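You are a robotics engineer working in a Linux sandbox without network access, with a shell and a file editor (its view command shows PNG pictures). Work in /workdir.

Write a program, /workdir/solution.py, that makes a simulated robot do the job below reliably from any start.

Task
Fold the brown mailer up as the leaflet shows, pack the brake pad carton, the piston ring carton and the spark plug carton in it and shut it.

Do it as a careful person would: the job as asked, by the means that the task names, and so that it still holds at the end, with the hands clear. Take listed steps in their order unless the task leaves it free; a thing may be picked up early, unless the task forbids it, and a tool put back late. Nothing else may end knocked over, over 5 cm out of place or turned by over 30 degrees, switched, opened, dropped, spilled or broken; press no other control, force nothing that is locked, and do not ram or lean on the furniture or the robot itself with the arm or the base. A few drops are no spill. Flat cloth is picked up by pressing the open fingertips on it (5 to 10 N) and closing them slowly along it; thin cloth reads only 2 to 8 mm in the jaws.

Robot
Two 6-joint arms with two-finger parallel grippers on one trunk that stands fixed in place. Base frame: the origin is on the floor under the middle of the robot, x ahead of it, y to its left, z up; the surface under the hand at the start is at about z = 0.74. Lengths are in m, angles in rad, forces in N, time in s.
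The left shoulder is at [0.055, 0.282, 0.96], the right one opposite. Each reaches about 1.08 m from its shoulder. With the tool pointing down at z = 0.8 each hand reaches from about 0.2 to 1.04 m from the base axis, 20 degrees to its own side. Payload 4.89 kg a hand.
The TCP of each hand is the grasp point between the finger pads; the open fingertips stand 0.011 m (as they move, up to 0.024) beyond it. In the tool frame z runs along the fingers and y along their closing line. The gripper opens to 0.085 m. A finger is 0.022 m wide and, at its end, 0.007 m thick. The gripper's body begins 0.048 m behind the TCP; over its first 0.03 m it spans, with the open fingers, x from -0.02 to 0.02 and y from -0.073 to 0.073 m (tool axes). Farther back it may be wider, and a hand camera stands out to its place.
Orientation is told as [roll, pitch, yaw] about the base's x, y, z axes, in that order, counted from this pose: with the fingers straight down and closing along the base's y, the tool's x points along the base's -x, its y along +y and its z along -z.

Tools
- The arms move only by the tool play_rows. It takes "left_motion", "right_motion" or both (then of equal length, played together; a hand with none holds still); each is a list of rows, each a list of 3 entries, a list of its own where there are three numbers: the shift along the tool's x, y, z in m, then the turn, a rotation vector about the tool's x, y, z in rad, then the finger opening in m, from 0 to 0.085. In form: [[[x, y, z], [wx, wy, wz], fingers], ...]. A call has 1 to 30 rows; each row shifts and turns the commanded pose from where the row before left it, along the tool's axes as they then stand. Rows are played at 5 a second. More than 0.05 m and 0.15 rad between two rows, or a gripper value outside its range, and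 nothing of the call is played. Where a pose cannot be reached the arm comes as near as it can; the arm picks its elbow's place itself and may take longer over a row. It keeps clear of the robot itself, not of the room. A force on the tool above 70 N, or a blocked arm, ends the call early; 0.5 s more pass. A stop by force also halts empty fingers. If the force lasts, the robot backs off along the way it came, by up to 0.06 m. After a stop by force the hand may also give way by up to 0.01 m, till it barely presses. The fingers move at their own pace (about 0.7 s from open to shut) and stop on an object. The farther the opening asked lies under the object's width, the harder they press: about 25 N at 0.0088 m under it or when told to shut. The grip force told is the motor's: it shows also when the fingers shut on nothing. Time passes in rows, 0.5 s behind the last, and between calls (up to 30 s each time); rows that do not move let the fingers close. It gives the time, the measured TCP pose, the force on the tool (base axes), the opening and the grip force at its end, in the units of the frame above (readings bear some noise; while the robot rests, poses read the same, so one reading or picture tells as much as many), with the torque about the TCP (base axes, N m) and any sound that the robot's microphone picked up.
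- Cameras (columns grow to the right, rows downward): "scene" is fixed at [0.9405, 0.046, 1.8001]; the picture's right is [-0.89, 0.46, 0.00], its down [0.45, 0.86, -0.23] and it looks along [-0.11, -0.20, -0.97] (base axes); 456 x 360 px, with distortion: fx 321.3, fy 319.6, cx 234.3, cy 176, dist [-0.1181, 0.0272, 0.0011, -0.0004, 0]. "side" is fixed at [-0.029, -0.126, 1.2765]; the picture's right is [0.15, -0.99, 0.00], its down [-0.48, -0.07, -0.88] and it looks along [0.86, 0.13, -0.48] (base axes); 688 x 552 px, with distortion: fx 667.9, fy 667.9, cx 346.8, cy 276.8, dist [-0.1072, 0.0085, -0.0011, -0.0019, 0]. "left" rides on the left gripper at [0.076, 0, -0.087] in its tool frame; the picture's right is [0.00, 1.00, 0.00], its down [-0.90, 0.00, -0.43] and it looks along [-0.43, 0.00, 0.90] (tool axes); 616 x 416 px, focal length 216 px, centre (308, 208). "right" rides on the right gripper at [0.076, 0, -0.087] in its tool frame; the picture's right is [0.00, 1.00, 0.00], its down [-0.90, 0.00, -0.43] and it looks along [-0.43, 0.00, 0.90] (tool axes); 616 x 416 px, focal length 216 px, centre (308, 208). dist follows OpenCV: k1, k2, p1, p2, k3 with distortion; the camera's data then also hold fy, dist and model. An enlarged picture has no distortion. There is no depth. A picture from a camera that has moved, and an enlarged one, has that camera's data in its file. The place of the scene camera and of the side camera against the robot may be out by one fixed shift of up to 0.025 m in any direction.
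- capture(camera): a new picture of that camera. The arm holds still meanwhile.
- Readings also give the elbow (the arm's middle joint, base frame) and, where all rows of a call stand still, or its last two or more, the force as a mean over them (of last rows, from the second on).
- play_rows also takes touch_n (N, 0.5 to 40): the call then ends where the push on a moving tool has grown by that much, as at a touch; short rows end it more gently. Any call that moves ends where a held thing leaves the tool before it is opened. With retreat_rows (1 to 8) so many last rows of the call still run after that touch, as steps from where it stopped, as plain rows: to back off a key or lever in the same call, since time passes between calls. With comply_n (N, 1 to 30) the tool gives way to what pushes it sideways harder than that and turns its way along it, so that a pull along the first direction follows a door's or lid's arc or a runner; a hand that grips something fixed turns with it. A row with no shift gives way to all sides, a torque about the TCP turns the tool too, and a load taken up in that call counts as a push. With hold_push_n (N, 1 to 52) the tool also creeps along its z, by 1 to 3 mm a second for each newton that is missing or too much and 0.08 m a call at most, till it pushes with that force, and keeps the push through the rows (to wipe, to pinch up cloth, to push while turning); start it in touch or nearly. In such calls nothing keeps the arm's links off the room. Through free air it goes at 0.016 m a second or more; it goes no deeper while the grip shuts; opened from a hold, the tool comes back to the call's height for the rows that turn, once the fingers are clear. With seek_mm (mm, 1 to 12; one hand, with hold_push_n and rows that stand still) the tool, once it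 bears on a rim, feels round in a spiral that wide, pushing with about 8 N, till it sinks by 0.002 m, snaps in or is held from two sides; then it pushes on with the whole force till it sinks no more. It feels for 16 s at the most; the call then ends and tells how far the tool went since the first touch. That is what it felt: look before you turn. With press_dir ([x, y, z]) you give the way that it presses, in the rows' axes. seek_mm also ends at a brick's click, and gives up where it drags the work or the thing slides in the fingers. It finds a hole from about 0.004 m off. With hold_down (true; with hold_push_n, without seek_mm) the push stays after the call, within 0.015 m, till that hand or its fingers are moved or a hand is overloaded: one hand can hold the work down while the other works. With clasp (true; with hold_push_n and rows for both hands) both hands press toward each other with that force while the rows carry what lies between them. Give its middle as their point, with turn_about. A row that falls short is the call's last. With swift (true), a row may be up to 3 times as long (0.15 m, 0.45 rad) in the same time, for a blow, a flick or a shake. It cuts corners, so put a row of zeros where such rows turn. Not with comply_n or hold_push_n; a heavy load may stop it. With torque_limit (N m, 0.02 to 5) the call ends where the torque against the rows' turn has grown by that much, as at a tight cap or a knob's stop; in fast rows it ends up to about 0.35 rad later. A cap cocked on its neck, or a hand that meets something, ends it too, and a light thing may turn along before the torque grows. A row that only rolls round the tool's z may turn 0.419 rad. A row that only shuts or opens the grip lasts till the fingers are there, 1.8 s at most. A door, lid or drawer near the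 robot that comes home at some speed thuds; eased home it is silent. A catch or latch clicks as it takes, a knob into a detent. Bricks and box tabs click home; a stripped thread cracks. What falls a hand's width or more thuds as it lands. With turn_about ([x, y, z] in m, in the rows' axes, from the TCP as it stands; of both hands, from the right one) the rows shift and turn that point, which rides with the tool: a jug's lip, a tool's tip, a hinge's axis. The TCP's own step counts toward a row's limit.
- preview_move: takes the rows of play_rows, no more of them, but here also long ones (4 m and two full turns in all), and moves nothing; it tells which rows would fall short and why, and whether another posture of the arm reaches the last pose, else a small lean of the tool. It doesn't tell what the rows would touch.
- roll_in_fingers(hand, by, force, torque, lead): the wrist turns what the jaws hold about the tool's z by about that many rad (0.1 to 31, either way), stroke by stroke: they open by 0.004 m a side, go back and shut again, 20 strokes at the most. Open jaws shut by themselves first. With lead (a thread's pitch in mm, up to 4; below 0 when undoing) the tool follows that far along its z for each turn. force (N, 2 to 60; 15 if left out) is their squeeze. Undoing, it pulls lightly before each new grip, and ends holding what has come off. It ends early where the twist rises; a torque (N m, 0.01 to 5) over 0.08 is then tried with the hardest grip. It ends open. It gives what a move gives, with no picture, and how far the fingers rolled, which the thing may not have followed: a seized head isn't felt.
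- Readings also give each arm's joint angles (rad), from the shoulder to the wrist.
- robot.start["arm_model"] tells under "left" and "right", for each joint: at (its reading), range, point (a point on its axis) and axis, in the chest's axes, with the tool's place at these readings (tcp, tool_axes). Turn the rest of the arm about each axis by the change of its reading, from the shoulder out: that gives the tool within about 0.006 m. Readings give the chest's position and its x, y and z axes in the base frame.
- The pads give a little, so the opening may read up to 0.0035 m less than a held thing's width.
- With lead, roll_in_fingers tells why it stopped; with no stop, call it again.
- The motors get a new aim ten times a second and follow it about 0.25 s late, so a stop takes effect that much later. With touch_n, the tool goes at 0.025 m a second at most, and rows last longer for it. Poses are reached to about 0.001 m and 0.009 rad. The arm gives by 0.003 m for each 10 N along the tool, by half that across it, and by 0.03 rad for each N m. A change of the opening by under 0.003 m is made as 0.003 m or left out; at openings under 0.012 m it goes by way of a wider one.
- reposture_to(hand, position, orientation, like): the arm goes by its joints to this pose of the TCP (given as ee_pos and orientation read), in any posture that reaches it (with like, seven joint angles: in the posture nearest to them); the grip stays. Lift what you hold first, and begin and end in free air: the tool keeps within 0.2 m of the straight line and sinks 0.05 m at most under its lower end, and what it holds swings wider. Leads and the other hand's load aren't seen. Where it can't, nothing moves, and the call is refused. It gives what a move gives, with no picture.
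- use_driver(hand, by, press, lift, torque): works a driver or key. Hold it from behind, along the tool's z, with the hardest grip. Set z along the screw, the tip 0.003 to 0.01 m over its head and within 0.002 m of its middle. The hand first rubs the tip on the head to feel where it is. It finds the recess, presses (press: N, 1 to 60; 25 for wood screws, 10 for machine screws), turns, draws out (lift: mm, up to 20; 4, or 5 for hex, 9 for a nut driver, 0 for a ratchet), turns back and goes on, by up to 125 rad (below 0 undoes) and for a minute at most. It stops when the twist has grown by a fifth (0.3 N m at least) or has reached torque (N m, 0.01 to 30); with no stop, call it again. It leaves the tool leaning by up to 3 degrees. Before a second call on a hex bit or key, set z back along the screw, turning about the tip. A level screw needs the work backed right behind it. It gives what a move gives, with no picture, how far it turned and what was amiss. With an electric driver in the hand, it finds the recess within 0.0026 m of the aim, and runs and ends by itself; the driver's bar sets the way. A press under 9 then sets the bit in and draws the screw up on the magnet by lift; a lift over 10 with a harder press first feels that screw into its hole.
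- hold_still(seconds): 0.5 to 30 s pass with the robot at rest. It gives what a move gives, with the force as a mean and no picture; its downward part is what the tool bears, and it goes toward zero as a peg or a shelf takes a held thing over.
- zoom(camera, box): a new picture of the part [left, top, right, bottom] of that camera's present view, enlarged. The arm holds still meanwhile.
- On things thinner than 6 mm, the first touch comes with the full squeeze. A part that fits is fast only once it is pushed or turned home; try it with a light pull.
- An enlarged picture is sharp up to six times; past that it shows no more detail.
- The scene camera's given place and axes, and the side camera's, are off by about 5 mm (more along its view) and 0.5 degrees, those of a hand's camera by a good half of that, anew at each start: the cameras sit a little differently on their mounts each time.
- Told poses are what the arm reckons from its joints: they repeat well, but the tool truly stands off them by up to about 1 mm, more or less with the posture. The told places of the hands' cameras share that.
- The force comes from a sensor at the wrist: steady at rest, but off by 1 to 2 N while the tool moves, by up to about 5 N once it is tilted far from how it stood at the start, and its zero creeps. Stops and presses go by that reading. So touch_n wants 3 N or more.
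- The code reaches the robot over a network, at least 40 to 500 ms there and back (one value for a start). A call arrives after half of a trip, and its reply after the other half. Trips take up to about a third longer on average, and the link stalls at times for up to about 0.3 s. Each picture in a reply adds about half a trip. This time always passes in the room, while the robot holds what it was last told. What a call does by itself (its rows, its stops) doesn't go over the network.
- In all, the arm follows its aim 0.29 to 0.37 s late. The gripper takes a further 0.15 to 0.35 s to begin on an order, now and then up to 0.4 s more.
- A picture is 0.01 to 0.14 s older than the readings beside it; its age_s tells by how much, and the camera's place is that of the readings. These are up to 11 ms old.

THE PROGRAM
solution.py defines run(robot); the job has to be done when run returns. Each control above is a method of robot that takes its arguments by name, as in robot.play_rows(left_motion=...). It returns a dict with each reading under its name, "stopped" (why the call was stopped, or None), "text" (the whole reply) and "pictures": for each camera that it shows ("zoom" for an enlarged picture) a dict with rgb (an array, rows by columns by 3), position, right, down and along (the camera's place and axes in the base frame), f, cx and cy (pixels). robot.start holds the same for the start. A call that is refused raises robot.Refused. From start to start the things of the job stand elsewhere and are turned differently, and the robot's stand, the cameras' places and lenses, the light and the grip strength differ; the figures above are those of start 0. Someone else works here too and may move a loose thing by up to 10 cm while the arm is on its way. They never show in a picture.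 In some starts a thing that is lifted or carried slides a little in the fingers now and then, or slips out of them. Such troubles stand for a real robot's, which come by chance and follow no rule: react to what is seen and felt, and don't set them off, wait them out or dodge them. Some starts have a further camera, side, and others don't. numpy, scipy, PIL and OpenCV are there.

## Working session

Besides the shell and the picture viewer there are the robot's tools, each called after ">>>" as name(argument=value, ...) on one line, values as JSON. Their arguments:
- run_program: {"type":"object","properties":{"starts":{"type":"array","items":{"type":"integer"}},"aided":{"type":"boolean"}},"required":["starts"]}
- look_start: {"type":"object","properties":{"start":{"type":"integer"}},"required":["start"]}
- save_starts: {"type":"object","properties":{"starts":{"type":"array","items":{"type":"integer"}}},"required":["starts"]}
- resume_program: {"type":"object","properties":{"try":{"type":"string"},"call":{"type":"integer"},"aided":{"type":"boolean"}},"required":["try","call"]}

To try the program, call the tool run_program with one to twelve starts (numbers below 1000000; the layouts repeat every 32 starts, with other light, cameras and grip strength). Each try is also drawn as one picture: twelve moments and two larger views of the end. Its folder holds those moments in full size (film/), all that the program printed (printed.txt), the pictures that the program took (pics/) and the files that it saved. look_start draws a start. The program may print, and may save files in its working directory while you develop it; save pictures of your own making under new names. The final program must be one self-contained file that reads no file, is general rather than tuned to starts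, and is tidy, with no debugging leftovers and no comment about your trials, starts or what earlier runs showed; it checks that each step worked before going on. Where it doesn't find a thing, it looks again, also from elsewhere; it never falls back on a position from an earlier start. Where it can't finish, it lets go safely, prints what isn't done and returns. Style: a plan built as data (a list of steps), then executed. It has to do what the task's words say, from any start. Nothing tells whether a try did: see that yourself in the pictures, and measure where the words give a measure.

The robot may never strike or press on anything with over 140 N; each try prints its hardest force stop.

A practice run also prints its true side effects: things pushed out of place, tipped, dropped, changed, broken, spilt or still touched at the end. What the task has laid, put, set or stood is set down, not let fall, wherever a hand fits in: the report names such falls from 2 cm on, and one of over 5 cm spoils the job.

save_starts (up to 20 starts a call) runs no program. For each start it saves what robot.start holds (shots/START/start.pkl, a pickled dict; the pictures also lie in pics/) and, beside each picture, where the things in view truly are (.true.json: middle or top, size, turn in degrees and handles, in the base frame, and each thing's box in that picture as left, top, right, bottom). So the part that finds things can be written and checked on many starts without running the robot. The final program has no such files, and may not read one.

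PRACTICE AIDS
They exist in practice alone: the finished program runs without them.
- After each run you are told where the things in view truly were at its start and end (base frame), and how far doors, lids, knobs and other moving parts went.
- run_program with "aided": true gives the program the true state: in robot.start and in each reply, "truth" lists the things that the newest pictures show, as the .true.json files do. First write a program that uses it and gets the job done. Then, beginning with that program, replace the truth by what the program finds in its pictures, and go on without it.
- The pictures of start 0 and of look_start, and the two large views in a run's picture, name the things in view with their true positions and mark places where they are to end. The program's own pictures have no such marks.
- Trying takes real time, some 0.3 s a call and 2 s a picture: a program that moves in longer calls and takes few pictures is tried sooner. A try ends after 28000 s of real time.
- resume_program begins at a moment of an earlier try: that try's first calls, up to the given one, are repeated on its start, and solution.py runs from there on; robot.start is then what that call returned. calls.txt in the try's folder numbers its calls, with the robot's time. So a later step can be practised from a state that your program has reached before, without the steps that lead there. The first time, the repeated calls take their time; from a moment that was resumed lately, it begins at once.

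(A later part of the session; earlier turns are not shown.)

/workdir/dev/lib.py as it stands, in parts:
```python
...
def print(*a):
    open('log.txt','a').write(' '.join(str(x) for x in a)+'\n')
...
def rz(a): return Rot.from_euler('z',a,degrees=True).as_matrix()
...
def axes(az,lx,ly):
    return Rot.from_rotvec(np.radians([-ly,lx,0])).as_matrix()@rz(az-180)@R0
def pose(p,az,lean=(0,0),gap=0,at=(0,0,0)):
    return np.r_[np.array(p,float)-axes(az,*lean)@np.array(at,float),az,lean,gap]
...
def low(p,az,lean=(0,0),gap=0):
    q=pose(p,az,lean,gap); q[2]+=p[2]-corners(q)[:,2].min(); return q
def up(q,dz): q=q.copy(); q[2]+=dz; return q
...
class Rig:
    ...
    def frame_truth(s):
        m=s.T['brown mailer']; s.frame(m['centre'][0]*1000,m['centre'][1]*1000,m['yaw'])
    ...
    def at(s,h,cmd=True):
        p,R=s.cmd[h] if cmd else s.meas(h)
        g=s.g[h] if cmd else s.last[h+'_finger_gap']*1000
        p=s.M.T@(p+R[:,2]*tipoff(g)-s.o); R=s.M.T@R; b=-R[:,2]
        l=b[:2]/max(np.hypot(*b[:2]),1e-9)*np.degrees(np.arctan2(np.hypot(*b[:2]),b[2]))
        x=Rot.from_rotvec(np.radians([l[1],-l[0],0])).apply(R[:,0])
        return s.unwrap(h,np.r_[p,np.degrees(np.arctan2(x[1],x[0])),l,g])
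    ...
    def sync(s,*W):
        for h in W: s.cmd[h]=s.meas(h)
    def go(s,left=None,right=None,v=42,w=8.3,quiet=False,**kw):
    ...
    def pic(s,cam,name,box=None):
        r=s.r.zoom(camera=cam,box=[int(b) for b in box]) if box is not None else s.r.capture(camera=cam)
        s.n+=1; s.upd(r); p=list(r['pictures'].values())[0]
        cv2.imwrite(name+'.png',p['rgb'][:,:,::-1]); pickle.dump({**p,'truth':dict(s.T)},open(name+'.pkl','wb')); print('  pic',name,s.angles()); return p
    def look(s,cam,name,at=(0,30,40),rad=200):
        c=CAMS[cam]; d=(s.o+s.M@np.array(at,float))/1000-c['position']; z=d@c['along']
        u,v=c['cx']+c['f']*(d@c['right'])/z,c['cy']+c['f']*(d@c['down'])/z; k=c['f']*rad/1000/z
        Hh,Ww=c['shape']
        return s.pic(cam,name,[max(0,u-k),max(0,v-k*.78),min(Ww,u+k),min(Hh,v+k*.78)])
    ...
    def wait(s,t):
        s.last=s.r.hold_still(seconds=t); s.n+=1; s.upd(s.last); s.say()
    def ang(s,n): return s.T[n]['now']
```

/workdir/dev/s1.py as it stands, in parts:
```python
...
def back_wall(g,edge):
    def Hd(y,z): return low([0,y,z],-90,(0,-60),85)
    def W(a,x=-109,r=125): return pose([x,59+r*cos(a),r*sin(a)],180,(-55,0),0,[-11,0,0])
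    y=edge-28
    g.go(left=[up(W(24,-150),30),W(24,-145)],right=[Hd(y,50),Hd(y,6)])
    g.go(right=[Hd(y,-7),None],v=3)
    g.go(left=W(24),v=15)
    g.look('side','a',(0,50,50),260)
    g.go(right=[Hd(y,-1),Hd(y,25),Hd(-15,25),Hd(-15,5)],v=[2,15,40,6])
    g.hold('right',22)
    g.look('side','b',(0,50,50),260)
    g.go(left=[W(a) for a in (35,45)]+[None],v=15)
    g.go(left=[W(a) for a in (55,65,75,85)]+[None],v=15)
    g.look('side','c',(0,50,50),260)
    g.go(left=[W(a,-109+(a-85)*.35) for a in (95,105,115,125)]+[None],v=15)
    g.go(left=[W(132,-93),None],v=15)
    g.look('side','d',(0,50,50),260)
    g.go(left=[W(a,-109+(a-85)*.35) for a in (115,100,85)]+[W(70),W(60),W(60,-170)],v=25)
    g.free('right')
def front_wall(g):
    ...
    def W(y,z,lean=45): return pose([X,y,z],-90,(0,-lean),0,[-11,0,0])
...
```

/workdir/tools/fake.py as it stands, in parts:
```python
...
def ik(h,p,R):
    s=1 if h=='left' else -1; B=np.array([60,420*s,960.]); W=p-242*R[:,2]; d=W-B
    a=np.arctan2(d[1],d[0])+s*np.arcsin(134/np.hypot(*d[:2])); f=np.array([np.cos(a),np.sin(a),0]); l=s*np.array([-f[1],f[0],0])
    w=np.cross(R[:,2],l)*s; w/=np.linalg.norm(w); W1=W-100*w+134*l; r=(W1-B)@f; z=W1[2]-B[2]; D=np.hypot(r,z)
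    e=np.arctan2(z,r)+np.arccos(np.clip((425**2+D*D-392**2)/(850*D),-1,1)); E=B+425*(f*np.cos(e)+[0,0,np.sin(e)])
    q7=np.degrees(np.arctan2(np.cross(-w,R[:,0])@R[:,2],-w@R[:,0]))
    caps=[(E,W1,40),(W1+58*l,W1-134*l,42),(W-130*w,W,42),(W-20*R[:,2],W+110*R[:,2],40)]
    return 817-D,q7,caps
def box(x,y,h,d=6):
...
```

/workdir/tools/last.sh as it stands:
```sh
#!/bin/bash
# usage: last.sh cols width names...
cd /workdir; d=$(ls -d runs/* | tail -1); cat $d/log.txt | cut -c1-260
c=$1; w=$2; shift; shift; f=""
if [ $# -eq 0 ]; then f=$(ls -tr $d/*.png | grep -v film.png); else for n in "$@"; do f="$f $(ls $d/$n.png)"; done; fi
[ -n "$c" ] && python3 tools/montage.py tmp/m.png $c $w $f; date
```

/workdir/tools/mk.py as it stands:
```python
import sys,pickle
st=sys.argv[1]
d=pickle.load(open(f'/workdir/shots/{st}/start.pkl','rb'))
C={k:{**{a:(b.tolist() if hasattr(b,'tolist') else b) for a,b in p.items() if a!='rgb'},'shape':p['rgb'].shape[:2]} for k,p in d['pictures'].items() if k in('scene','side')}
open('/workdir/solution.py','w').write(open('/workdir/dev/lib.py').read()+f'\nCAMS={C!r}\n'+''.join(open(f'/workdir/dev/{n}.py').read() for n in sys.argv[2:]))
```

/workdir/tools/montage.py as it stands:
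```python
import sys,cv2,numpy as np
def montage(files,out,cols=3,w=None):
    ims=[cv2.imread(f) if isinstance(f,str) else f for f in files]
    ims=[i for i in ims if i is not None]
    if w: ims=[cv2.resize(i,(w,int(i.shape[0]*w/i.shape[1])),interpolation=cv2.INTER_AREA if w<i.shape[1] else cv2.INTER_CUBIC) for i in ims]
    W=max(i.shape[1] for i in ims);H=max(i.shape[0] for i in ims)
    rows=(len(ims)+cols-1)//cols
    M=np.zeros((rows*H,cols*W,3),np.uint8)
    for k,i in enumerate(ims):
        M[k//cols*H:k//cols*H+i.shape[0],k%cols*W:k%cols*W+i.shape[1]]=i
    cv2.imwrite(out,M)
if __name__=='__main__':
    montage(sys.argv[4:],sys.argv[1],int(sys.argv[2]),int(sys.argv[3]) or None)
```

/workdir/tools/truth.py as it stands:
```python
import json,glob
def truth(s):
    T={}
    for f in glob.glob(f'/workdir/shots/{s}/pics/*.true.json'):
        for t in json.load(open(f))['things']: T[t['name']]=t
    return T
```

>>> run_program(starts=[4], aided=true)

```text
start 4: the program ran to its end; ended at 56 s after 26 calls; force stops 0; side effects: mailer is still touched; picture: runs/018_start4/film.png
truly, at the start (base frame, m): brown mailer middle [0.633, -0.188, 0.741], turned -47.0 degrees; brake pad carton middle [0.471, 0.099, 0.751], turned 166.0 degrees; brown mailer inside top [0.636, -0.185, 0.743], turned -47.0 degrees; piston ring carton middle [0.753, 0.129, 0.749], turned 156.0 degrees; spark plug carton middle [0.861, -0.26, 0.752], turned -55.0 degrees; brown mailer left back ear middle [0.611, -0.043, 0.741], turned to 0.0 degrees (shut 90.0, open 0.0); brown mailer left inner wall middle [0.507, -0.054, 0.741], turned to 0.0 degrees (shut 90.0, open 0.0); brown mailer left lid wing middle [0.684, 0.007, 0.741], turned to 0.0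 degrees (shut 90.0, open 0.0); brown mailer front wall middle [0.571, -0.247, 0.741], turned to 0.0 degrees (shut 90.0, open 0.0); brown mailer left wall top middle [0.527, -0.076, 0.741], turned to 0.0 degrees (shut 90.0, open 0.0); brown mailer left outer wall middle [0.547, -0.097, 0.741], turned to -0.0 degrees (shut 90.0, open 0.0); brown mailer right front ear middle [0.655, -0.334, 0.741], turned to -0.0 degrees (shut 90.0, open 0.0); brown mailer left front ear middle [0.489, -0.158, 0.741], turned to -0.0 degrees (shut 90.0, open 0.0); brown mailer right outer wall middle [0.719, -0.279, 0.741], turned to -0.0 degrees (shut 90.0, open 0.0); brown mailer right wall top middle [0.74, -0.301, 0.741], turned to 0.0 degrees (shut 90.0, open 0.0); brown mailer lid middle [0.756, -0.072, 0.741], turned to -0.0 degrees (shut 90.0, open 0.0)
truly, at the end (base frame, m): brown mailer middle [0.59, -0.194, 0.741], turned -45.0 degrees; brake pad carton middle [0.471, 0.099, 0.751], turned 166.0 degrees; brown mailer inside top [0.593, -0.191, 0.743], turned -45.0 degrees; piston ring carton middle [0.753, 0.129, 0.749], turned 156.0 degrees; spark plug carton middle [0.861, -0.26, 0.752], turned -55.0 degrees; brown mailer back wall middle [0.651, -0.134, 0.742], turned to 0.0 degrees (shut 90.0, open 0.0); brown mailer left outer wall middle [0.502, -0.105, 0.742], turned to 0.0 degrees (shut 90.0, open 0.0); brown mailer front wall middle [0.542, -0.242, 0.766], turned to 70.6 degrees (shut 90.0, open 0.0); brown mailer left back ear middle [0.565, -0.049, 0.742], turned to 0.0 degrees (shut 90.0, open 0.0); brown mailer left front ear middle [0.457, -0.155, 0.765], turned to 0.0 degrees (shut 90.0, open 0.0); brown mailer left wall top middle [0.481, -0.084, 0.742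], turned to -0.1 degrees (shut 90.0, open 0.0); brown mailer right front ear middle [0.627, -0.327, 0.765], turned to 0.0 degrees (shut 90.0, open 0.0); brown mailer left inner wall middle [0.461, -0.063, 0.742], turned to 0.1 degrees (shut 90.0, open 0.0); brown mailer lid middle [0.711, -0.075, 0.742], turned to 0.1 degrees (shut 90.0, open 0.0); brown mailer right outer wall middle [0.678, -0.283, 0.742], turned to 0.0 degrees (shut 90.0, open 0.0); brown mailer left lid wing middle [0.637, 0.002, 0.742], turned to 0.0 degrees (shut 90.0, open 0.0)
truly, parts that move: brown mailer left back ear turns from 90 (shut) to 0 (open) degrees: 0 at the start, 0 to 0 on the way, 0 at the end; brown mailer left inner wall turns from 90 (shut) to 0 (open) degrees: 0 at the start, 0 to 0.1 on the way, 0.1 at the end; brown mailer left lid wing turns from 90 (shut) to 0 (open) degrees: 0 at the start, 0 to 0 on the way, 0 at the end; brown mailer front wall turns from 90 (shut) to 0 (open) degrees: 0 at the start, 0 to 133 on the way, 70.6 at the end; brown mailer left wall top turns from 90 (shut) to 0 (open) degrees: 0 at the start, -0.1 to 0 on the way, -0.1 at the end; brown mailer left outer wall turns from 90 (shut) to 0 (open) degrees: -0 at the start, -0 to -0 on the way, 0 at the end; brown mailer right front ear turns from 90 (shut) to 0 (open) degrees: -0 at the start, -0 to -0 on the way, 0 at the end; brown mailer left front ear turns from 90 (shut) to 0 (open) degrees: -0 at the start, -0 to -0 on the way, 0 at the end
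```

```bash
cd /workdir && tools/last.sh 3 400
```

```text
frame 633.0 -188.0 -47.0
#1 t3 L -181,0,5.0 F -0,0,0 g0 R 180,1,5.1 F 0,-0,0 g0 | @(0,0,1) 0
#2 t5 L -180,0,2.3 F -2,-0,8 g0 R 180,1,2.4 F -1,-2,7 g0 | @(0,0,2) 0
#3 t8 L -214,-64,2.4 F 1,4,9 g0 R 145,-47,2.4 F 1,3,7 g0 | @(-25,-40,2) 1
#4 t9 L -218,-66,26.2 F -0,-0,0 g0 ERR-2,-1,-4 R 143,-51,26.8 F 0,-0,-0 g0 ERR-1,-2,-3 | 
want [-29.  -45.7   0. ]
frame 587.0 -197.0 -46.0
#5 t13 L -151,174,41.4 F -1,1,3 g0 R 0,-104,18.3 F 3,-6,2 g85 ERR0,0,3 | @(0,0,2) 0
#6 t15 R -0,-104,18.2 F 3,-6,2 g85 ERR-0,0,16 | 
#7 t17 L -115,173,41.8 F -2,1,2 g0 | 
  pic a 
#9 t21 R -0,-15,29.6 F 2,-6,2 g85 ERR-0,0,15 | 
#10 t23 R -0,-15,11.9 F 2,-5,10 g85 | @(0,0,1) 0
  pic b 
#12 t26 L -115,148,79.1 F -1,1,2 g0 | 
#13 t28 L -116,70,115.9 F -1,1,3 g0 | 
  pic c 
#15 t32 L -101,-12,94.2 F -1,1,3 g0 | 
#16 t34 L -100,-24,84.0 F -1,1,2 g0 | 
  pic d 
#18 t38 L -176,122,99.6 F -1,1,2 g0 | 
frame 587.0 -197.0 -46.0
#20 t44 L -42,15,6.0 F -0,0,1 g71 R 54,-107,-15.8 F 2,-5,1 g0 | @(-1,4,2) 0
#21 t46 L -41,15,2.9 F -6,-0,26 g73 | @(-1,4,1) 0
#22 t49 R 54,-99,23.0 F 2,-5,-3 g0 | F=40 @(-0,4,1) 1
#23 t52 R 54,-34,24.6 F 1,-6,5 g0 ERR-1,-0,4 | F=133
  pic e 
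#25 t56 R 55,-120,85.2 F 1,-3,0 g0 | F=71
  pic f 
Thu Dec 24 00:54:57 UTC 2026
```

View /workdir/tmp/m.png

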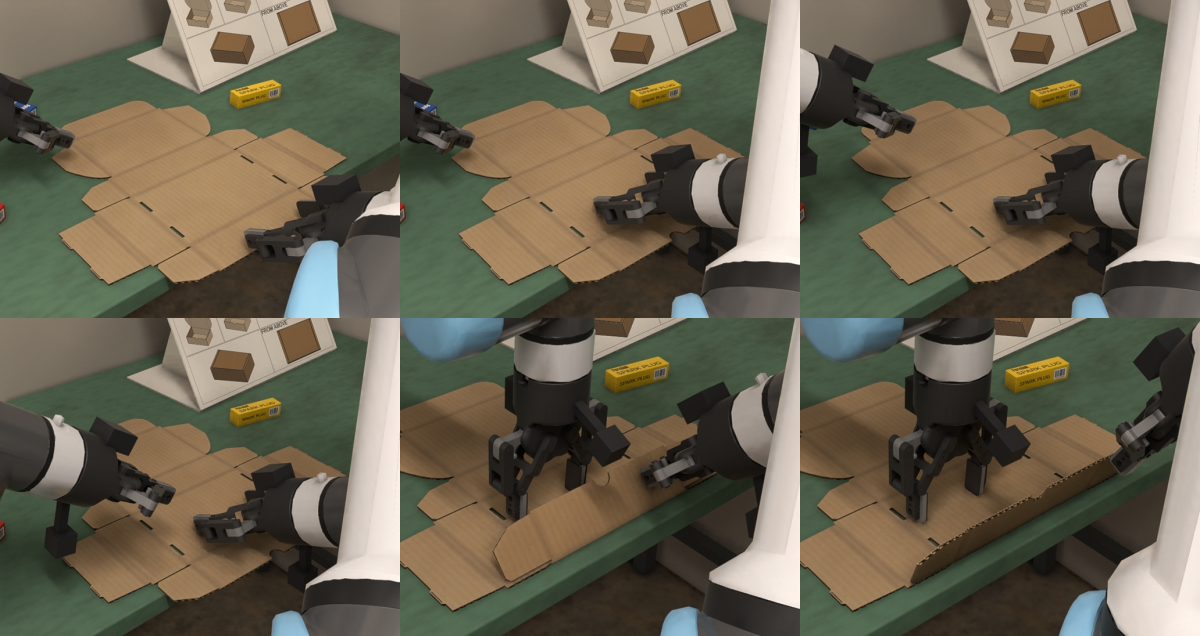

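```bash
cd /workdir && cat > dev/e8.py <<'EOF'
def run(robot):
    g=Rig(robot); g.frame_truth()
    print(robot.start['text'])
    q=g.at('right')
    r=g.go(right=[up(q,-16),None],v=3)
    print(r['text'])
    r=g.go(right=[up(q,-17),None],v=3)
    g.look('side','a',(0,50,50),260); g.pic('scene','b')
EOF
python3 tools/mk.py 4 s1 e8
```

```text
(no output)
```

>>> resume_program(try="018_start4", call=5, aided=true)

```text
start 4: the program ran to its end; ended at 18 s after 4 calls; force stops 0; side effects: none; picture: runs/019_start4/film.png
truly, at the start (base frame, m): brown mailer middle [0.633, -0.188, 0.741], turned -47.0 degrees; brake pad carton middle [0.471, 0.099, 0.751], turned 166.0 degrees; brown mailer inside top [0.636, -0.185, 0.743], turned -47.0 degrees; piston ring carton middle [0.753, 0.129, 0.749], turned 156.0 degrees; spark plug carton middle [0.861, -0.26, 0.752], turned -55.0 degrees; brown mailer left back ear middle [0.611, -0.043, 0.741], turned to 0.0 degrees (shut 90.0, open 0.0); brown mailer left inner wall middle [0.507, -0.054, 0.741], turned to 0.0 degrees (shut 90.0, open 0.0); brown mailer left lid wing middle [0.684, 0.007, 0.741], turned to 0.0 degrees (shut 90.0, open 0.0); brown mailer front wall middle [0.571, -0.247, 0.741], turned to 0.0 degrees (shut 90.0, open 0.0); brown mailer left wall top middle [0.527, -0.076, 0.741], turned to 0.0 degrees (shut 90.0, open 0.0); brown mailer left outer wall middle [0.547, -0.097, 0.741], turned to -0.0 degrees (shut 90.0, open 0.0); brown mailer right front ear middle [0.655, -0.334, 0.741], turned to -0.0 degrees (shut 90.0, open 0.0); brown mailer left front ear middle [0.489, -0.158, 0.741], turned to -0.0 degrees (shut 90.0, open 0.0); brown mailer right outer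 wall middle [0.719, -0.279, 0.741], turned to -0.0 degrees (shut 90.0, open 0.0); brown mailer right wall top middle [0.74, -0.301, 0.741], turned to 0.0 degrees (shut 90.0, open 0.0); brown mailer lid middle [0.756, -0.072, 0.741], turned to -0.0 degrees (shut 90.0, open 0.0)
truly, at the end (base frame, m): brown mailer middle [0.587, -0.197, 0.742], turned -46.0 degrees; brake pad carton middle [0.471, 0.099, 0.751], turned 166.0 degrees; brown mailer inside top [0.589, -0.194, 0.743], turned -46.0 degrees; piston ring carton middle [0.753, 0.129, 0.749], turned 156.0 degrees; spark plug carton middle [0.861, -0.26, 0.752], turned -55.0 degrees; brown mailer front wall middle [0.525, -0.256, 0.742], turned to 0.0 degrees (shut 90.0, open 0.0); brown mailer left lid wing middle [0.636, -0.002, 0.742], turned to 0.0 degrees (shut 90.0, open 0.0); brown mailer left back ear middle [0.563, -0.052, 0.742], turned to 0.0 degrees (shut 90.0, open 0.0); brown mailer right front ear middle [0.61, -0.343, 0.742], turned to 0.0 degrees (shut 90.0, open 0.0); brown mailer left front ear middle [0.442, -0.169, 0.742], turned to 0.0 degrees (shut 90.0, open 0.0); brown mailer right outer wall middle [0.673, -0.287, 0.742], turned to 0.0 degrees (shut 90.0, open 0.0); brown mailer left outer wall middle [0.5, -0.107, 0.742], turned to 0.0 degrees (shut 90.0, open 0.0); brown mailer lid middle [0.709, -0.08, 0.742], turned to 0.0 degrees (shut 90.0, open 0.0); brown mailer left inner wall middle [0.459, -0.065, 0.742], turned to 0.1 degrees (shut 90.0, open 0.0); brown mailer left wall top middle [0.479, -0.086, 0.742], turned to -0.1 degrees (shut 90.0, open 0.0); brown mailer right wall top middle [0.694, -0.309, 0.742], turned to -0.1 degrees (shut 90.0, open 0.0)
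truly, parts that move: brown mailer left back ear turns from 90 (shut) to 0 (open) degrees: 0 at the start, 0 to 0 on the way, 0 at the end; brown mailer left inner wall turns from 90 (shut) to 0 (open) degrees: 0 at the start, 0 to 0.1 on the way, 0.1 at the end; brown mailer left lid wing turns from 90 (shut) to 0 (open) degrees: 0 at the start, 0 to 0 on the way, 0 at the end; brown mailer front wall turns from 90 (shut) to 0 (open) degrees: 0 at the start, 0 to 0 on the way, 0 at the end; brown mailer left wall top turns from 90 (shut) to 0 (open) degrees: 0 at the start, -0.1 to 0 on the way, -0.1 at the end; brown mailer left outer wall turns from 90 (shut) to 0 (open) degrees: -0 at the start, -0 to -0 on the way, 0 at the end; brown mailer right front ear turns from 90 (shut) to 0 (open) degrees: -0 at the start, -0 to -0 on the way, 0 at the end; brown mailer left front ear turns from 90 (shut) to 0 (open) degrees: -0 at the start, -0 to -0 on the way, 0 at the end
```

```bash
cd /workdir && tools/last.sh 2 400 | grep -v left_
```

```text
frame 587.0 -197.0 -46.0
time: 13.1
right_ee_pos: [0.5057, -0.2757, 0.7637]
right_orientation: [0.0, -1.04, 0.77]
right_contact_force: [-2.5, -5.9, 1.8]
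right_ft_torque: [0.23, -0.01, 0.26]
right_finger_gap: 0.0851
right_finger_force: 0.1
right_joint angles: [-0.473, 1.018, 0.0, 2.618, 4.136, 0.614, -0.979]
right_elbow: [0.3848, -0.5791, 1.183]
left joints allow a turn about the tool's z of: [2.618, -3.316]
right joints allow a turn about the tool's z of: [4.014, -2.094]
chest position: [0.0002, -0.0, 0.9599]
chest axes: [[1.0, 0.0, -0.0001], [0.0, 1.0, 0.0], [0.0001, 0.0, 1.0]]
#1 t15 R -0,-104,18.0 F 2,-6,2 g85 ERR-0,-0,16 | @(0,0,2) 0
time: 15.4
right_ee_pos: [0.5056, -0.2756, 0.7636]
right_orientation: [0.002, -1.04, 0.768]
right_contact_force: [-2.6, -5.6, 2.2]
right_ft_torque: [0.19, 0.01, 0.22]
right_finger_gap: 0.0851
right_finger_force: 0.1
right_joint angles: [-0.473, 1.018, 0.0, 2.618, 4.136, 0.614, -0.979]
right_elbow: [0.3848, -0.5791, 1.183]
right joints allow a turn about the tool's z of: [4.014, -2.094]
chest position: [0.0001, -0.0, 0.9599]
chest axes: [[1.0, 0.0, 0.0], [0.0, 1.0, 0.0], [0.0, 0.0, 1.0]]
#2 t17 R 0,-104,17.1 F 2,-5,2 g85 ERR-0,0,16 | 
  pic a 
  pic b 
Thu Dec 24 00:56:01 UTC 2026
```

```bash
cd /workdir && cat > dev/e8.py <<'EOF'
def run(robot):
    g=Rig(robot); g.frame_truth()
    p,R=g.cmd['right']
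    for d in ([0,0,-16],[0,0,-40],[0,-30,0],[-30,0,0],[30,0,-16],[0,20,-16]):
        r=robot.preview_move(right_motion=[[list(R.T@g.M@np.array(d)/1000),[0,0,0],.085]])
        print(d,r['text'][:500],list(r.keys()))
EOF
python3 tools/mk.py 4 s1 e8; python3 -c "
import sys;sys.path[:0]=['tools','.']
import numpy as np,fake,solution as S
M=S.rz(-46)
for o,p,l in[((587,-197),(0,-104,18),60),((611,-189),(0,-103,5),60),((587,-197),(0,-15,12),60),((587,-197),(55,-133,-16),45)]:
    R=M@S.axes(-90,0,-l);m,q7,c=fake.ik('right',np.r_[o,740]+M@p-11*R[:,2],R);print(c[0],c[2][1])
"
```

```text
(array([ 383.3, -587.2, 1179.4]), array([ 215.3, -500.3,  836. ]), 40) [ 354.6 -421.4  884.5]
(array([ 396.8, -566.5, 1173.8]), array([ 249.4, -502.4,  816.3]), 40) [ 379.3 -412.8  871.5]
(array([ 409.3, -494.7, 1190.3]), array([ 320.3, -475.6,  809. ]), 40) [ 418.6 -359.6  878.5]
(array([ 326.9, -565.5, 1257. ]), array([ 252.6, -525. ,  874.3]), 40) [ 400.8 -453.2  902.9]
```

>>> resume_program(try="018_start4", call=5, aided=true)

```text
start 4: the program ran to its end; ended at 16 s after 6 calls; force stops 0; side effects: none; picture: runs/020_start4/film.png
truly, at the start (base frame, m): brown mailer middle [0.633, -0.188, 0.741], turned -47.0 degrees; brake pad carton middle [0.471, 0.099, 0.751], turned 166.0 degrees; brown mailer inside top [0.636, -0.185, 0.743], turned -47.0 degrees; piston ring carton middle [0.753, 0.129, 0.749], turned 156.0 degrees; spark plug carton middle [0.861, -0.26, 0.752], turned -55.0 degrees; brown mailer left back ear middle [0.611, -0.043, 0.741], turned to 0.0 degrees (shut 90.0, open 0.0); brown mailer left inner wall middle [0.507, -0.054, 0.741], turned to 0.0 degrees (shut 90.0, open 0.0); brown mailer left lid wing middle [0.684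, 0.007, 0.741], turned to 0.0 degrees (shut 90.0, open 0.0); brown mailer front wall middle [0.571, -0.247, 0.741], turned to 0.0 degrees (shut 90.0, open 0.0); brown mailer left wall top middle [0.527, -0.076, 0.741], turned to 0.0 degrees (shut 90.0, open 0.0); brown mailer left outer wall middle [0.547, -0.097, 0.741], turned to -0.0 degrees (shut 90.0, open 0.0); brown mailer right front ear middle [0.655, -0.334, 0.741], turned to -0.0 degrees (shut 90.0, open 0.0); brown mailer left front ear middle [0.489, -0.158, 0.741], turned to -0.0 degrees (shut 90.0, open 0.0); brown mailer right outer wall middle [0.719, -0.279, 0.741], turned to -0.0 degrees (shut 90.0, open 0.0); brown mailer right wall top middle [0.74, -0.301, 0.741], turned to 0.0 degrees (shut 90.0, open 0.0); brown mailer lid middle [0.756, -0.072, 0.741], turned to -0.0 degrees (shut 90.0, open 0.0)
truly, at the end (base frame, m): brown mailer middle [0.587, -0.197, 0.742], turned -46.0 degrees; brake pad carton middle [0.471, 0.099, 0.751], turned 166.0 degrees; brown mailer inside top [0.589, -0.194, 0.743], turned -46.0 degrees; piston ring carton middle [0.753, 0.129, 0.749], turned 156.0 degrees; spark plug carton middle [0.861, -0.26, 0.752], turned -55.0 degrees; brown mailer front wall middle [0.525, -0.256, 0.742], turned to 0.0 degrees (shut 90.0, open 0.0); brown mailer left lid wing middle [0.636, -0.002, 0.742], turned to 0.0 degrees (shut 90.0, open 0.0); brown mailer left back ear middle [0.563, -0.052, 0.742], turned to 0.0 degrees (shut 90.0, open 0.0); brown mailer right front ear middle [0.61, -0.343, 0.742], turned to 0.0 degrees (shut 90.0, open 0.0); brown mailer left front ear middle [0.442, -0.169, 0.742], turned to 0.0 degrees (shut 90.0, open 0.0); brown mailer right outer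 wall middle [0.673, -0.287, 0.742], turned to 0.0 degrees (shut 90.0, open 0.0); brown mailer left outer wall middle [0.5, -0.107, 0.742], turned to 0.0 degrees (shut 90.0, open 0.0); brown mailer lid middle [0.709, -0.08, 0.742], turned to 0.0 degrees (shut 90.0, open 0.0); brown mailer left inner wall middle [0.459, -0.065, 0.742], turned to 0.1 degrees (shut 90.0, open 0.0); brown mailer left wall top middle [0.479, -0.086, 0.742], turned to -0.1 degrees (shut 90.0, open 0.0); brown mailer right wall top middle [0.694, -0.309, 0.742], turned to -0.1 degrees (shut 90.0, open 0.0)
truly, parts that move: brown mailer left back ear turns from 90 (shut) to 0 (open) degrees: 0 at the start, 0 to 0 on the way, 0 at the end; brown mailer left inner wall turns from 90 (shut) to 0 (open) degrees: 0 at the start, 0 to 0.1 on the way, 0.1 at the end; brown mailer left lid wing turns from 90 (shut) to 0 (open) degrees: 0 at the start, 0 to 0 on the way, 0 at the end; brown mailer front wall turns from 90 (shut) to 0 (open) degrees: 0 at the start, 0 to 0 on the way, 0 at the end; brown mailer left wall top turns from 90 (shut) to 0 (open) degrees: 0 at the start, -0.1 to 0 on the way, -0.1 at the end; brown mailer left outer wall turns from 90 (shut) to 0 (open) degrees: -0 at the start, -0 to -0 on the way, 0 at the end; brown mailer right front ear turns from 90 (shut) to 0 (open) degrees: -0 at the start, -0 to -0 on the way, 0 at the end; brown mailer left front ear turns from 90 (shut) to 0 (open) degrees: -0 at the start, -0 to -0 on the way, 0 at the end
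```

```bash
cd /workdir && cat $(ls -d runs/* | tail -1)/log.txt
```

```text
frame 587.0 -197.0 -46.0
[0, 0, -16] right hand would fall short: row 1 (row 1: the arm would meet the robot's body; short by 0.016 m and 0.0 rad; no clear posture reaches the last pose from here; it does with the tool turned by [-0.087, -0.087, -0.227] rad about the base axes) ['stopped', 'text', 'right hand would fall short', 'truth', 'pictures']
[0, 0, -40] right hand would fall short: row 1 (row 1: the arm would meet the robot's body; short by 0.04 m and 0.0 rad; no clear posture reaches the last pose from here; it does with the tool turned by [-0.087, -0.087, -0.227] rad about the base axes) ['stopped', 'text', 'right hand would fall short', 'truth', 'pictures']
[0, -30, 0] right hand would fall short: row 1 (row 1: the arm would meet the robot's body; short by 0.03 m and 0.0 rad; no clear posture reaches the last pose from here; it does with the tool turned by [-0.175, 0.192, 0.0] rad about the base axes) ['stopped', 'text', 'right hand would fall short', 'truth', 'pictures']
[-30, 0, 0] right hand would fall short: row 1 (row 1: the arm would meet the robot's body; short by 0.03 m and 0.0 rad; no clear posture reaches the last pose from here; it does with the tool turned by [-0.175, 0.192, 0.0] rad about the base axes) ['stopped', 'text', 'right hand would fall short', 'truth', 'pictures']
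[30, 0, -16] every row is in reach ['stopped', 'text', 'every row is in reach', 'truth', 'pictures']
[0, 20, -16] every row is in reach ['stopped', 'text', 'every row is in reach', 'truth', 'pictures']
```

```bash
cd /workdir
python3 - <<'EOF'
s=open('tools/fake.py').read()
s=s.replace("return 817-D,q7,caps","return min(817-D,np.hypot(max(W1[0]-160,0),max(W1[2]-800,0))-66,D-130),q7,caps")
open('tools/fake.py','w').write(s)
s=open('dev/s1.py').read()
s=s.replace("def Hd(y,z): return low([0,y,z],-90,(0,-60),85)","def Hd(y,z): return low([0,y,z],-90,(0,-20 if y<-50 else -58),85)")
open('dev/s1.py','w').write(s)
EOF
cat > dev/e6.py <<'EOF'
def run(robot):
    g=Rig(robot); g.frame_truth(); g.wait(.5); g.sync(*H)
    back_wall(g,200-(g.o[0]+g.o[1])*.7071); g.frame_truth()
    if g.ang('back wall')>30: front_wall(g)
EOF
python3 tools/mk.py 4 s1 e6; ATPOSE=1 python3 tools/fake.py 4 550 270 0
```

```text
Traceback (most recent call last):
  File "/workdir/tools/fake.py", line 76, in <module>
    f=Fake(int(sys.argv[1]),[float(a) for a in sys.argv[2:5]]); solution.run(f); print('calls',f.n,'time',round(f.t))
                                                                ~~~~~~~~~~~~^^^
  File "/workdir/solution.py", line 183, in run
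    if g.ang('back wall')>30: front_wall(g)
       ~~~~~^^^^^^^^^^^^^
  File "/workdir/solution.py", line 138, in ang
    def ang(s,n): return s.T[n]['now']
                         ~~~^^^
KeyError: 'back wall'
```

>>> resume_program(try="018_start4", call=4, aided=true)

```text
start 4: the program ran to its end; ended at 41 s after 16 calls; force stops 0; side effects: none; picture: runs/021_start4/film.png
truly, at the start (base frame, m): brown mailer middle [0.633, -0.188, 0.741], turned -47.0 degrees; brake pad carton middle [0.471, 0.099, 0.751], turned 166.0 degrees; brown mailer inside top [0.636, -0.185, 0.743], turned -47.0 degrees; piston ring carton middle [0.753, 0.129, 0.749], turned 156.0 degrees; spark plug carton middle [0.861, -0.26, 0.752], turned -55.0 degrees; brown mailer left back ear middle [0.611, -0.043, 0.741], turned to 0.0 degrees (shut 90.0, open 0.0); brown mailer left inner wall middle [0.507, -0.054, 0.741], turned to 0.0 degrees (shut 90.0, open 0.0); brown mailer left lid wing middle [0.684, 0.007, 0.741], turned to 0.0 degrees (shut 90.0, open 0.0); brown mailer front wall middle [0.571, -0.247, 0.741], turned to 0.0 degrees (shut 90.0, open 0.0); brown mailer left wall top middle [0.527, -0.076, 0.741], turned to 0.0 degrees (shut 90.0, open 0.0); brown mailer left outer wall middle [0.547, -0.097, 0.741], turned to -0.0 degrees (shut 90.0, open 0.0); brown mailer right front ear middle [0.655, -0.334, 0.741], turned to -0.0 degrees (shut 90.0, open 0.0); brown mailer left front ear middle [0.489, -0.158, 0.741], turned to -0.0 degrees (shut 90.0, open 0.0); brown mailer right outer wall middle [0.719, -0.279, 0.741], turned to -0.0 degrees (shut 90.0, open 0.0); brown mailer right wall top middle [0.74, -0.301, 0.741], turned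 to 0.0 degrees (shut 90.0, open 0.0); brown mailer lid middle [0.756, -0.072, 0.741], turned to -0.0 degrees (shut 90.0, open 0.0)
truly, at the end (base frame, m): brown mailer middle [0.588, -0.201, 0.742], turned -48.0 degrees; brake pad carton middle [0.471, 0.099, 0.751], turned 166.0 degrees; brown mailer inside top [0.591, -0.198, 0.743], turned -48.0 degrees; piston ring carton middle [0.753, 0.129, 0.749], turned 156.0 degrees; spark plug carton middle [0.861, -0.26, 0.752], turned -55.0 degrees; brown mailer front wall middle [0.525, -0.258, 0.742], turned to 0.1 degrees (shut 90.0, open 0.0); brown mailer back wall middle [0.652, -0.143, 0.742], turned to 0.1 degrees (shut 90.0, open 0.0); brown mailer left outer wall middle [0.504, -0.108, 0.742], turned to 0.0 degrees (shut 90.0, open 0.0); brown mailer right outer wall middle [0.672, -0.293, 0.742], turned to 0.1 degrees (shut 90.0, open 0.0); brown mailer left front ear middle [0.444, -0.168, 0.742], turned to 0.1 degrees (shut 90.0, open 0.0); brown mailer right front ear middle [0.607, -0.347, 0.742], turned to 0.1 degrees (shut 90.0, open 0.0); brown mailer left back ear middle [0.569, -0.055, 0.742], turned to 0.0 degrees (shut 90.0, open 0.0); brown mailer left wall top middle [0.484, -0.086, 0.742], turned to -0.1 degrees (shut 90.0, open 0.0); brown mailer left lid wing middle [0.644, -0.007, 0.742], turned to -0.1 degrees (shut 90.0, open 0.0); brown mailer right wall top middle [0.692, -0.315, 0.742], turned to -0.1 degrees (shut 90.0, open 0.0); brown mailer left inner wall middle [0.464, -0.064, 0.742], turned to 0.1 degrees (shut 90.0, open 0.0)
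truly, parts that move: brown mailer left back ear turns from 90 (shut) to 0 (open) degrees: 0 at the start, 0 to 0 on the way, 0 at the end; brown mailer left inner wall turns from 90 (shut) to 0 (open) degrees: 0 at the start, 0 to 0.1 on the way, 0.1 at the end; brown mailer left lid wing turns from 90 (shut) to 0 (open) degrees: 0 at the start, -0.2 to 0 on the way, -0.1 at the end; brown mailer front wall turns from 90 (shut) to 0 (open) degrees: 0 at the start, -5.2 to 0.1 on the way, 0.1 at the end; brown mailer left wall top turns from 90 (shut) to 0 (open) degrees: 0 at the start, -0.1 to 0 on the way, -0.1 at the end; brown mailer left outer wall turns from 90 (shut) to 0 (open) degrees: -0 at the start, -0 to -0 on the way, 0 at the end; brown mailer right front ear turns from 90 (shut) to 0 (open) degrees: -0 at the start, -0 to 0.1 on the way, 0.1 at the end; brown mailer left front ear turns from 90 (shut) to 0 (open) degrees: -0 at the start, -0 to 0.1 on the way, 0.1 at the end
```

```bash
cd /workdir && tools/last.sh 3 400
```

```text
frame 587.0 -197.0 -46.0
#1 t10 L -193,-23,25.9 F -0,0,0 g0 R 167,-15,26.7 F -0,-0,-0 g0 | @(0,0,2) 0
#2 t14 L -151,173,42.1 F -1,1,2 g0 R 0,-103,10.0 F 1,-2,1 g85 | 
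#3 t17 R 0,-103,-2.4 F 1,-1,3 g85 | F=-3 @(0,-1,15) 0 tilt10
#4 t18 L -115,173,41.6 F -2,1,3 g0 | F=-5 @(3,-3,12) -2 tilt7
  pic a 
#6 t23 R 1,-15,14.6 F 2,-6,3 g85 | F=-1 @(4,-2,2) -2
#7 t25 R 0,-15,11.6 F 2,-3,21 g86 | @(4,-2,1) -2
  pic b 
#9 t27 L -116,147,79.3 F -1,1,2 g0 | 
#10 t30 L -116,70,115.9 F -1,1,2 g0 | 
  pic c 
#12 t34 L -101,-13,93.6 F -1,1,3 g0 | 
#13 t35 L -100,-24,84.2 F -1,1,3 g0 | 
  pic d 
#15 t39 L -176,121,100.0 F -1,1,2 g0 | 
frame 588.0 -201.0 -48.0
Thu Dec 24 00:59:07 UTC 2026
```

View /workdir/tmp/m.png

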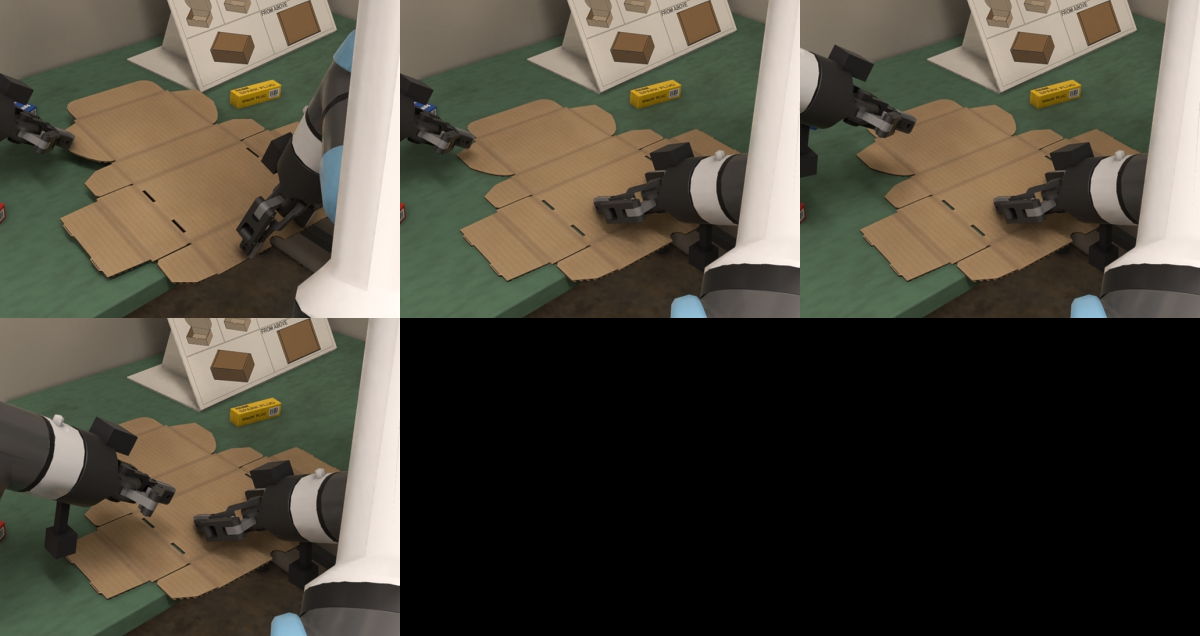

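```bash
cd /workdir && python3 - <<'EOF'
s=open('dev/s1.py').read()
s=s.replace("def Hd(y,z): return low([0,y,z],-90,(0,-20 if y<-50 else -58),85)","def Hd(y,z): return pose([0,y,z],-90,(0,-38 if y<-50 else -58),85,[11,0,0])")
s=s.replace("Hd(y,-7)","Hd(y,-11)").replace("Hd(-15,","Hd(-18,").replace("W(24","W(22")
open('dev/s1.py','w').write(s)
s=open('dev/lib.py').read()
s=s.replace("return s.T[n]['now']","return s.T.get(n,{'now':99})['now']")
open('dev/lib.py','w').write(s)
EOF
python3 tools/mk.py 4 s1 e6; ATPOSE=1 python3 tools/fake.py 4 550 270 0
```

```text
#20 t37 front_wall:176 reach 108 q7 61 hands 25 V 244 table 25
#22 t39 front_wall:178 reach 108 q7 62 hands 26 V 231 table 36
calls 23 time 39
```

>>> resume_program(try="018_start4", call=4, aided=true)

```text
start 4: the program ran to its end; ended at 57 s after 23 calls; force stops 0; side effects: mailer is still touched; picture: runs/022_start4/film.png
truly, at the start (base frame, m): brown mailer middle [0.633, -0.188, 0.741], turned -47.0 degrees; brake pad carton middle [0.471, 0.099, 0.751], turned 166.0 degrees; brown mailer inside top [0.636, -0.185, 0.743], turned -47.0 degrees; piston ring carton middle [0.753, 0.129, 0.749], turned 156.0 degrees; spark plug carton middle [0.861, -0.26, 0.752], turned -55.0 degrees; brown mailer left back ear middle [0.611, -0.043, 0.741], turned to 0.0 degrees (shut 90.0, open 0.0); brown mailer left inner wall middle [0.507, -0.054, 0.741], turned to 0.0 degrees (shut 90.0, open 0.0); brown mailer left lid wing middle [0.684, 0.007, 0.741], turned to 0.0 degrees (shut 90.0, open 0.0); brown mailer front wall middle [0.571, -0.247, 0.741], turned to 0.0 degrees (shut 90.0, open 0.0); brown mailer left wall top middle [0.527, -0.076, 0.741], turned to 0.0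 degrees (shut 90.0, open 0.0); brown mailer left outer wall middle [0.547, -0.097, 0.741], turned to -0.0 degrees (shut 90.0, open 0.0); brown mailer right front ear middle [0.655, -0.334, 0.741], turned to -0.0 degrees (shut 90.0, open 0.0); brown mailer left front ear middle [0.489, -0.158, 0.741], turned to -0.0 degrees (shut 90.0, open 0.0); brown mailer right outer wall middle [0.719, -0.279, 0.741], turned to -0.0 degrees (shut 90.0, open 0.0); brown mailer right wall top middle [0.74, -0.301, 0.741], turned to 0.0 degrees (shut 90.0, open 0.0); brown mailer lid middle [0.756, -0.072, 0.741], turned to -0.0 degrees (shut 90.0, open 0.0)
truly, at the end (base frame, m): brown mailer middle [0.586, -0.202, 0.741], turned -47.0 degrees; brake pad carton middle [0.471, 0.099, 0.751], turned 166.0 degrees; brown mailer inside top [0.589, -0.2, 0.743], turned -47.0 degrees; piston ring carton middle [0.753, 0.129, 0.749], turned 156.0 degrees; spark plug carton middle [0.861, -0.26, 0.752], turned -55.0 degrees; brown mailer back wall middle [0.64, -0.151, 0.763], turned to 54.5 degrees (shut 90.0, open 0.0); brown mailer left outer wall middle [0.5, -0.112, 0.742], turned to 0.1 degrees (shut 90.0, open 0.0); brown mailer front wall middle [0.537, -0.248, 0.766], turned to 72.0 degrees (shut 90.0, open 0.0); brown mailer left back ear middle [0.556, -0.064, 0.762], turned to 0.0 degrees (shut 90.0, open 0.0); brown mailer left front ear middle [0.454, -0.161, 0.765], turned to -1.4 degrees (shut 90.0, open 0.0); brown mailer left wall top middle [0.479, -0.09, 0.742], turned to -0.1 degrees (shut 90.0, open 0.0); brown mailer right front ear middle [0.62, -0.336, 0.765], turned to -1.4 degrees (shut 90.0, open 0.0); brown mailer lid middle [0.675, -0.118, 0.832], turned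 to 0.9 degrees (shut 90.0, open 0.0); brown mailer left lid wing middle [0.598, -0.05, 0.84], turned to 39.4 degrees (shut 90.0, open 0.0); brown mailer left inner wall middle [0.459, -0.069, 0.742], turned to 0.1 degrees (shut 90.0, open 0.0); brown mailer right outer wall middle [0.672, -0.293, 0.742], turned to 0.0 degrees (shut 90.0, open 0.0)
truly, parts that move: brown mailer left back ear turns from 90 (shut) to 0 (open) degrees: 0 at the start, 0 to 0 on the way, 0 at the end; brown mailer left inner wall turns from 90 (shut) to 0 (open) degrees: 0 at the start, 0 to 0.1 on the way, 0.1 at the end; brown mailer left lid wing turns from 90 (shut) to 0 (open) degrees: 0 at the start, 0 to 75.9 on the way, 39.4 at the end; brown mailer front wall turns from 90 (shut) to 0 (open) degrees: 0 at the start, -2.9 to 134.9 on the way, 72 at the end; brown mailer left wall top turns from 90 (shut) to 0 (open) degrees: 0 at the start, -0.1 to 0 on the way, -0.1 at the end; brown mailer left outer wall turns from 90 (shut) to 0 (open) degrees: -0 at the start, -0 to 0.1 on the way, 0.1 at the end; brown mailer right front ear turns from 90 (shut) to 0 (open) degrees: -0 at the start, -1.4 to 1.3 on the way, -1.4 at the end; brown mailer left front ear turns from 90 (shut) to 0 (open) degrees: -0 at the start, -1.4 to -0 on the way, -1.4 at the end
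```

```bash
cd /workdir && tools/last.sh 3 400
```

```text
frame 587.0 -197.0 -46.0
#1 t10 L -193,-23,25.9 F -0,0,0 g0 R 167,-15,26.7 F -0,-0,-0 g0 | @(0,0,2) 0
#2 t14 L -151,175,38.3 F -1,1,2 g0 R 0,-95,13.3 F 2,-4,1 g85 | 
#3 t17 R 1,-95,-2.7 F 1,-4,4 g85 | F=-3 @(0,-7,29) 0 tilt21
#4 t18 L -115,175,38.5 F -1,1,2 g0 | 
  pic a 
#6 t23 R 1,-12,17.3 F 2,-4,9 g85 ERR1,0,3 | F=1 B=9 Lid=5 LW=10 @(2,-6,8) -1 tilt6
#7 t25 R 1,-12,11.6 F 2,-4,20 g86 | B=15 Lid=8 LW=18 @(2,-6,1) -1
  pic b 
#9 t28 L -116,147,79.4 F -2,3,1 g0 | B=32 LW=32
#10 t30 L -116,70,115.5 F -2,3,1 g0 | B=71 LW=39
  pic c 
#12 t34 L -102,-12,94.1 F -3,2,4 g0 | B=106 LW=71
#13 t35 L -100,-24,84.6 F -3,2,3 g0 | B=112 LW=76
  pic d 
#15 t39 L -177,121,99.1 F -1,1,2 g0 | B=55 Lid=1 LW=39
frame 584.0 -203.0 -47.0
#17 t46 L -42,15,6.2 F -1,0,0 g71 R 54,-108,-15.8 F 2,-5,2 g0 | @(-0,1,2) 0
#18 t48 L -41,15,2.8 F -4,-1,25 g73 | @(-0,1,1) 0
#19 t51 R 53,-99,23.5 F 4,-7,-3 g0 | F=43
#20 t54 R 54,-35,25.0 F 3,-7,7 g0 ERR-1,-1,4 | F=135 @(1,2,1) 0
  pic e 
#22 t57 R 53,-120,85.1 F 1,-3,1 g0 | F=72
  pic f 
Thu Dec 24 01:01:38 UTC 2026
```

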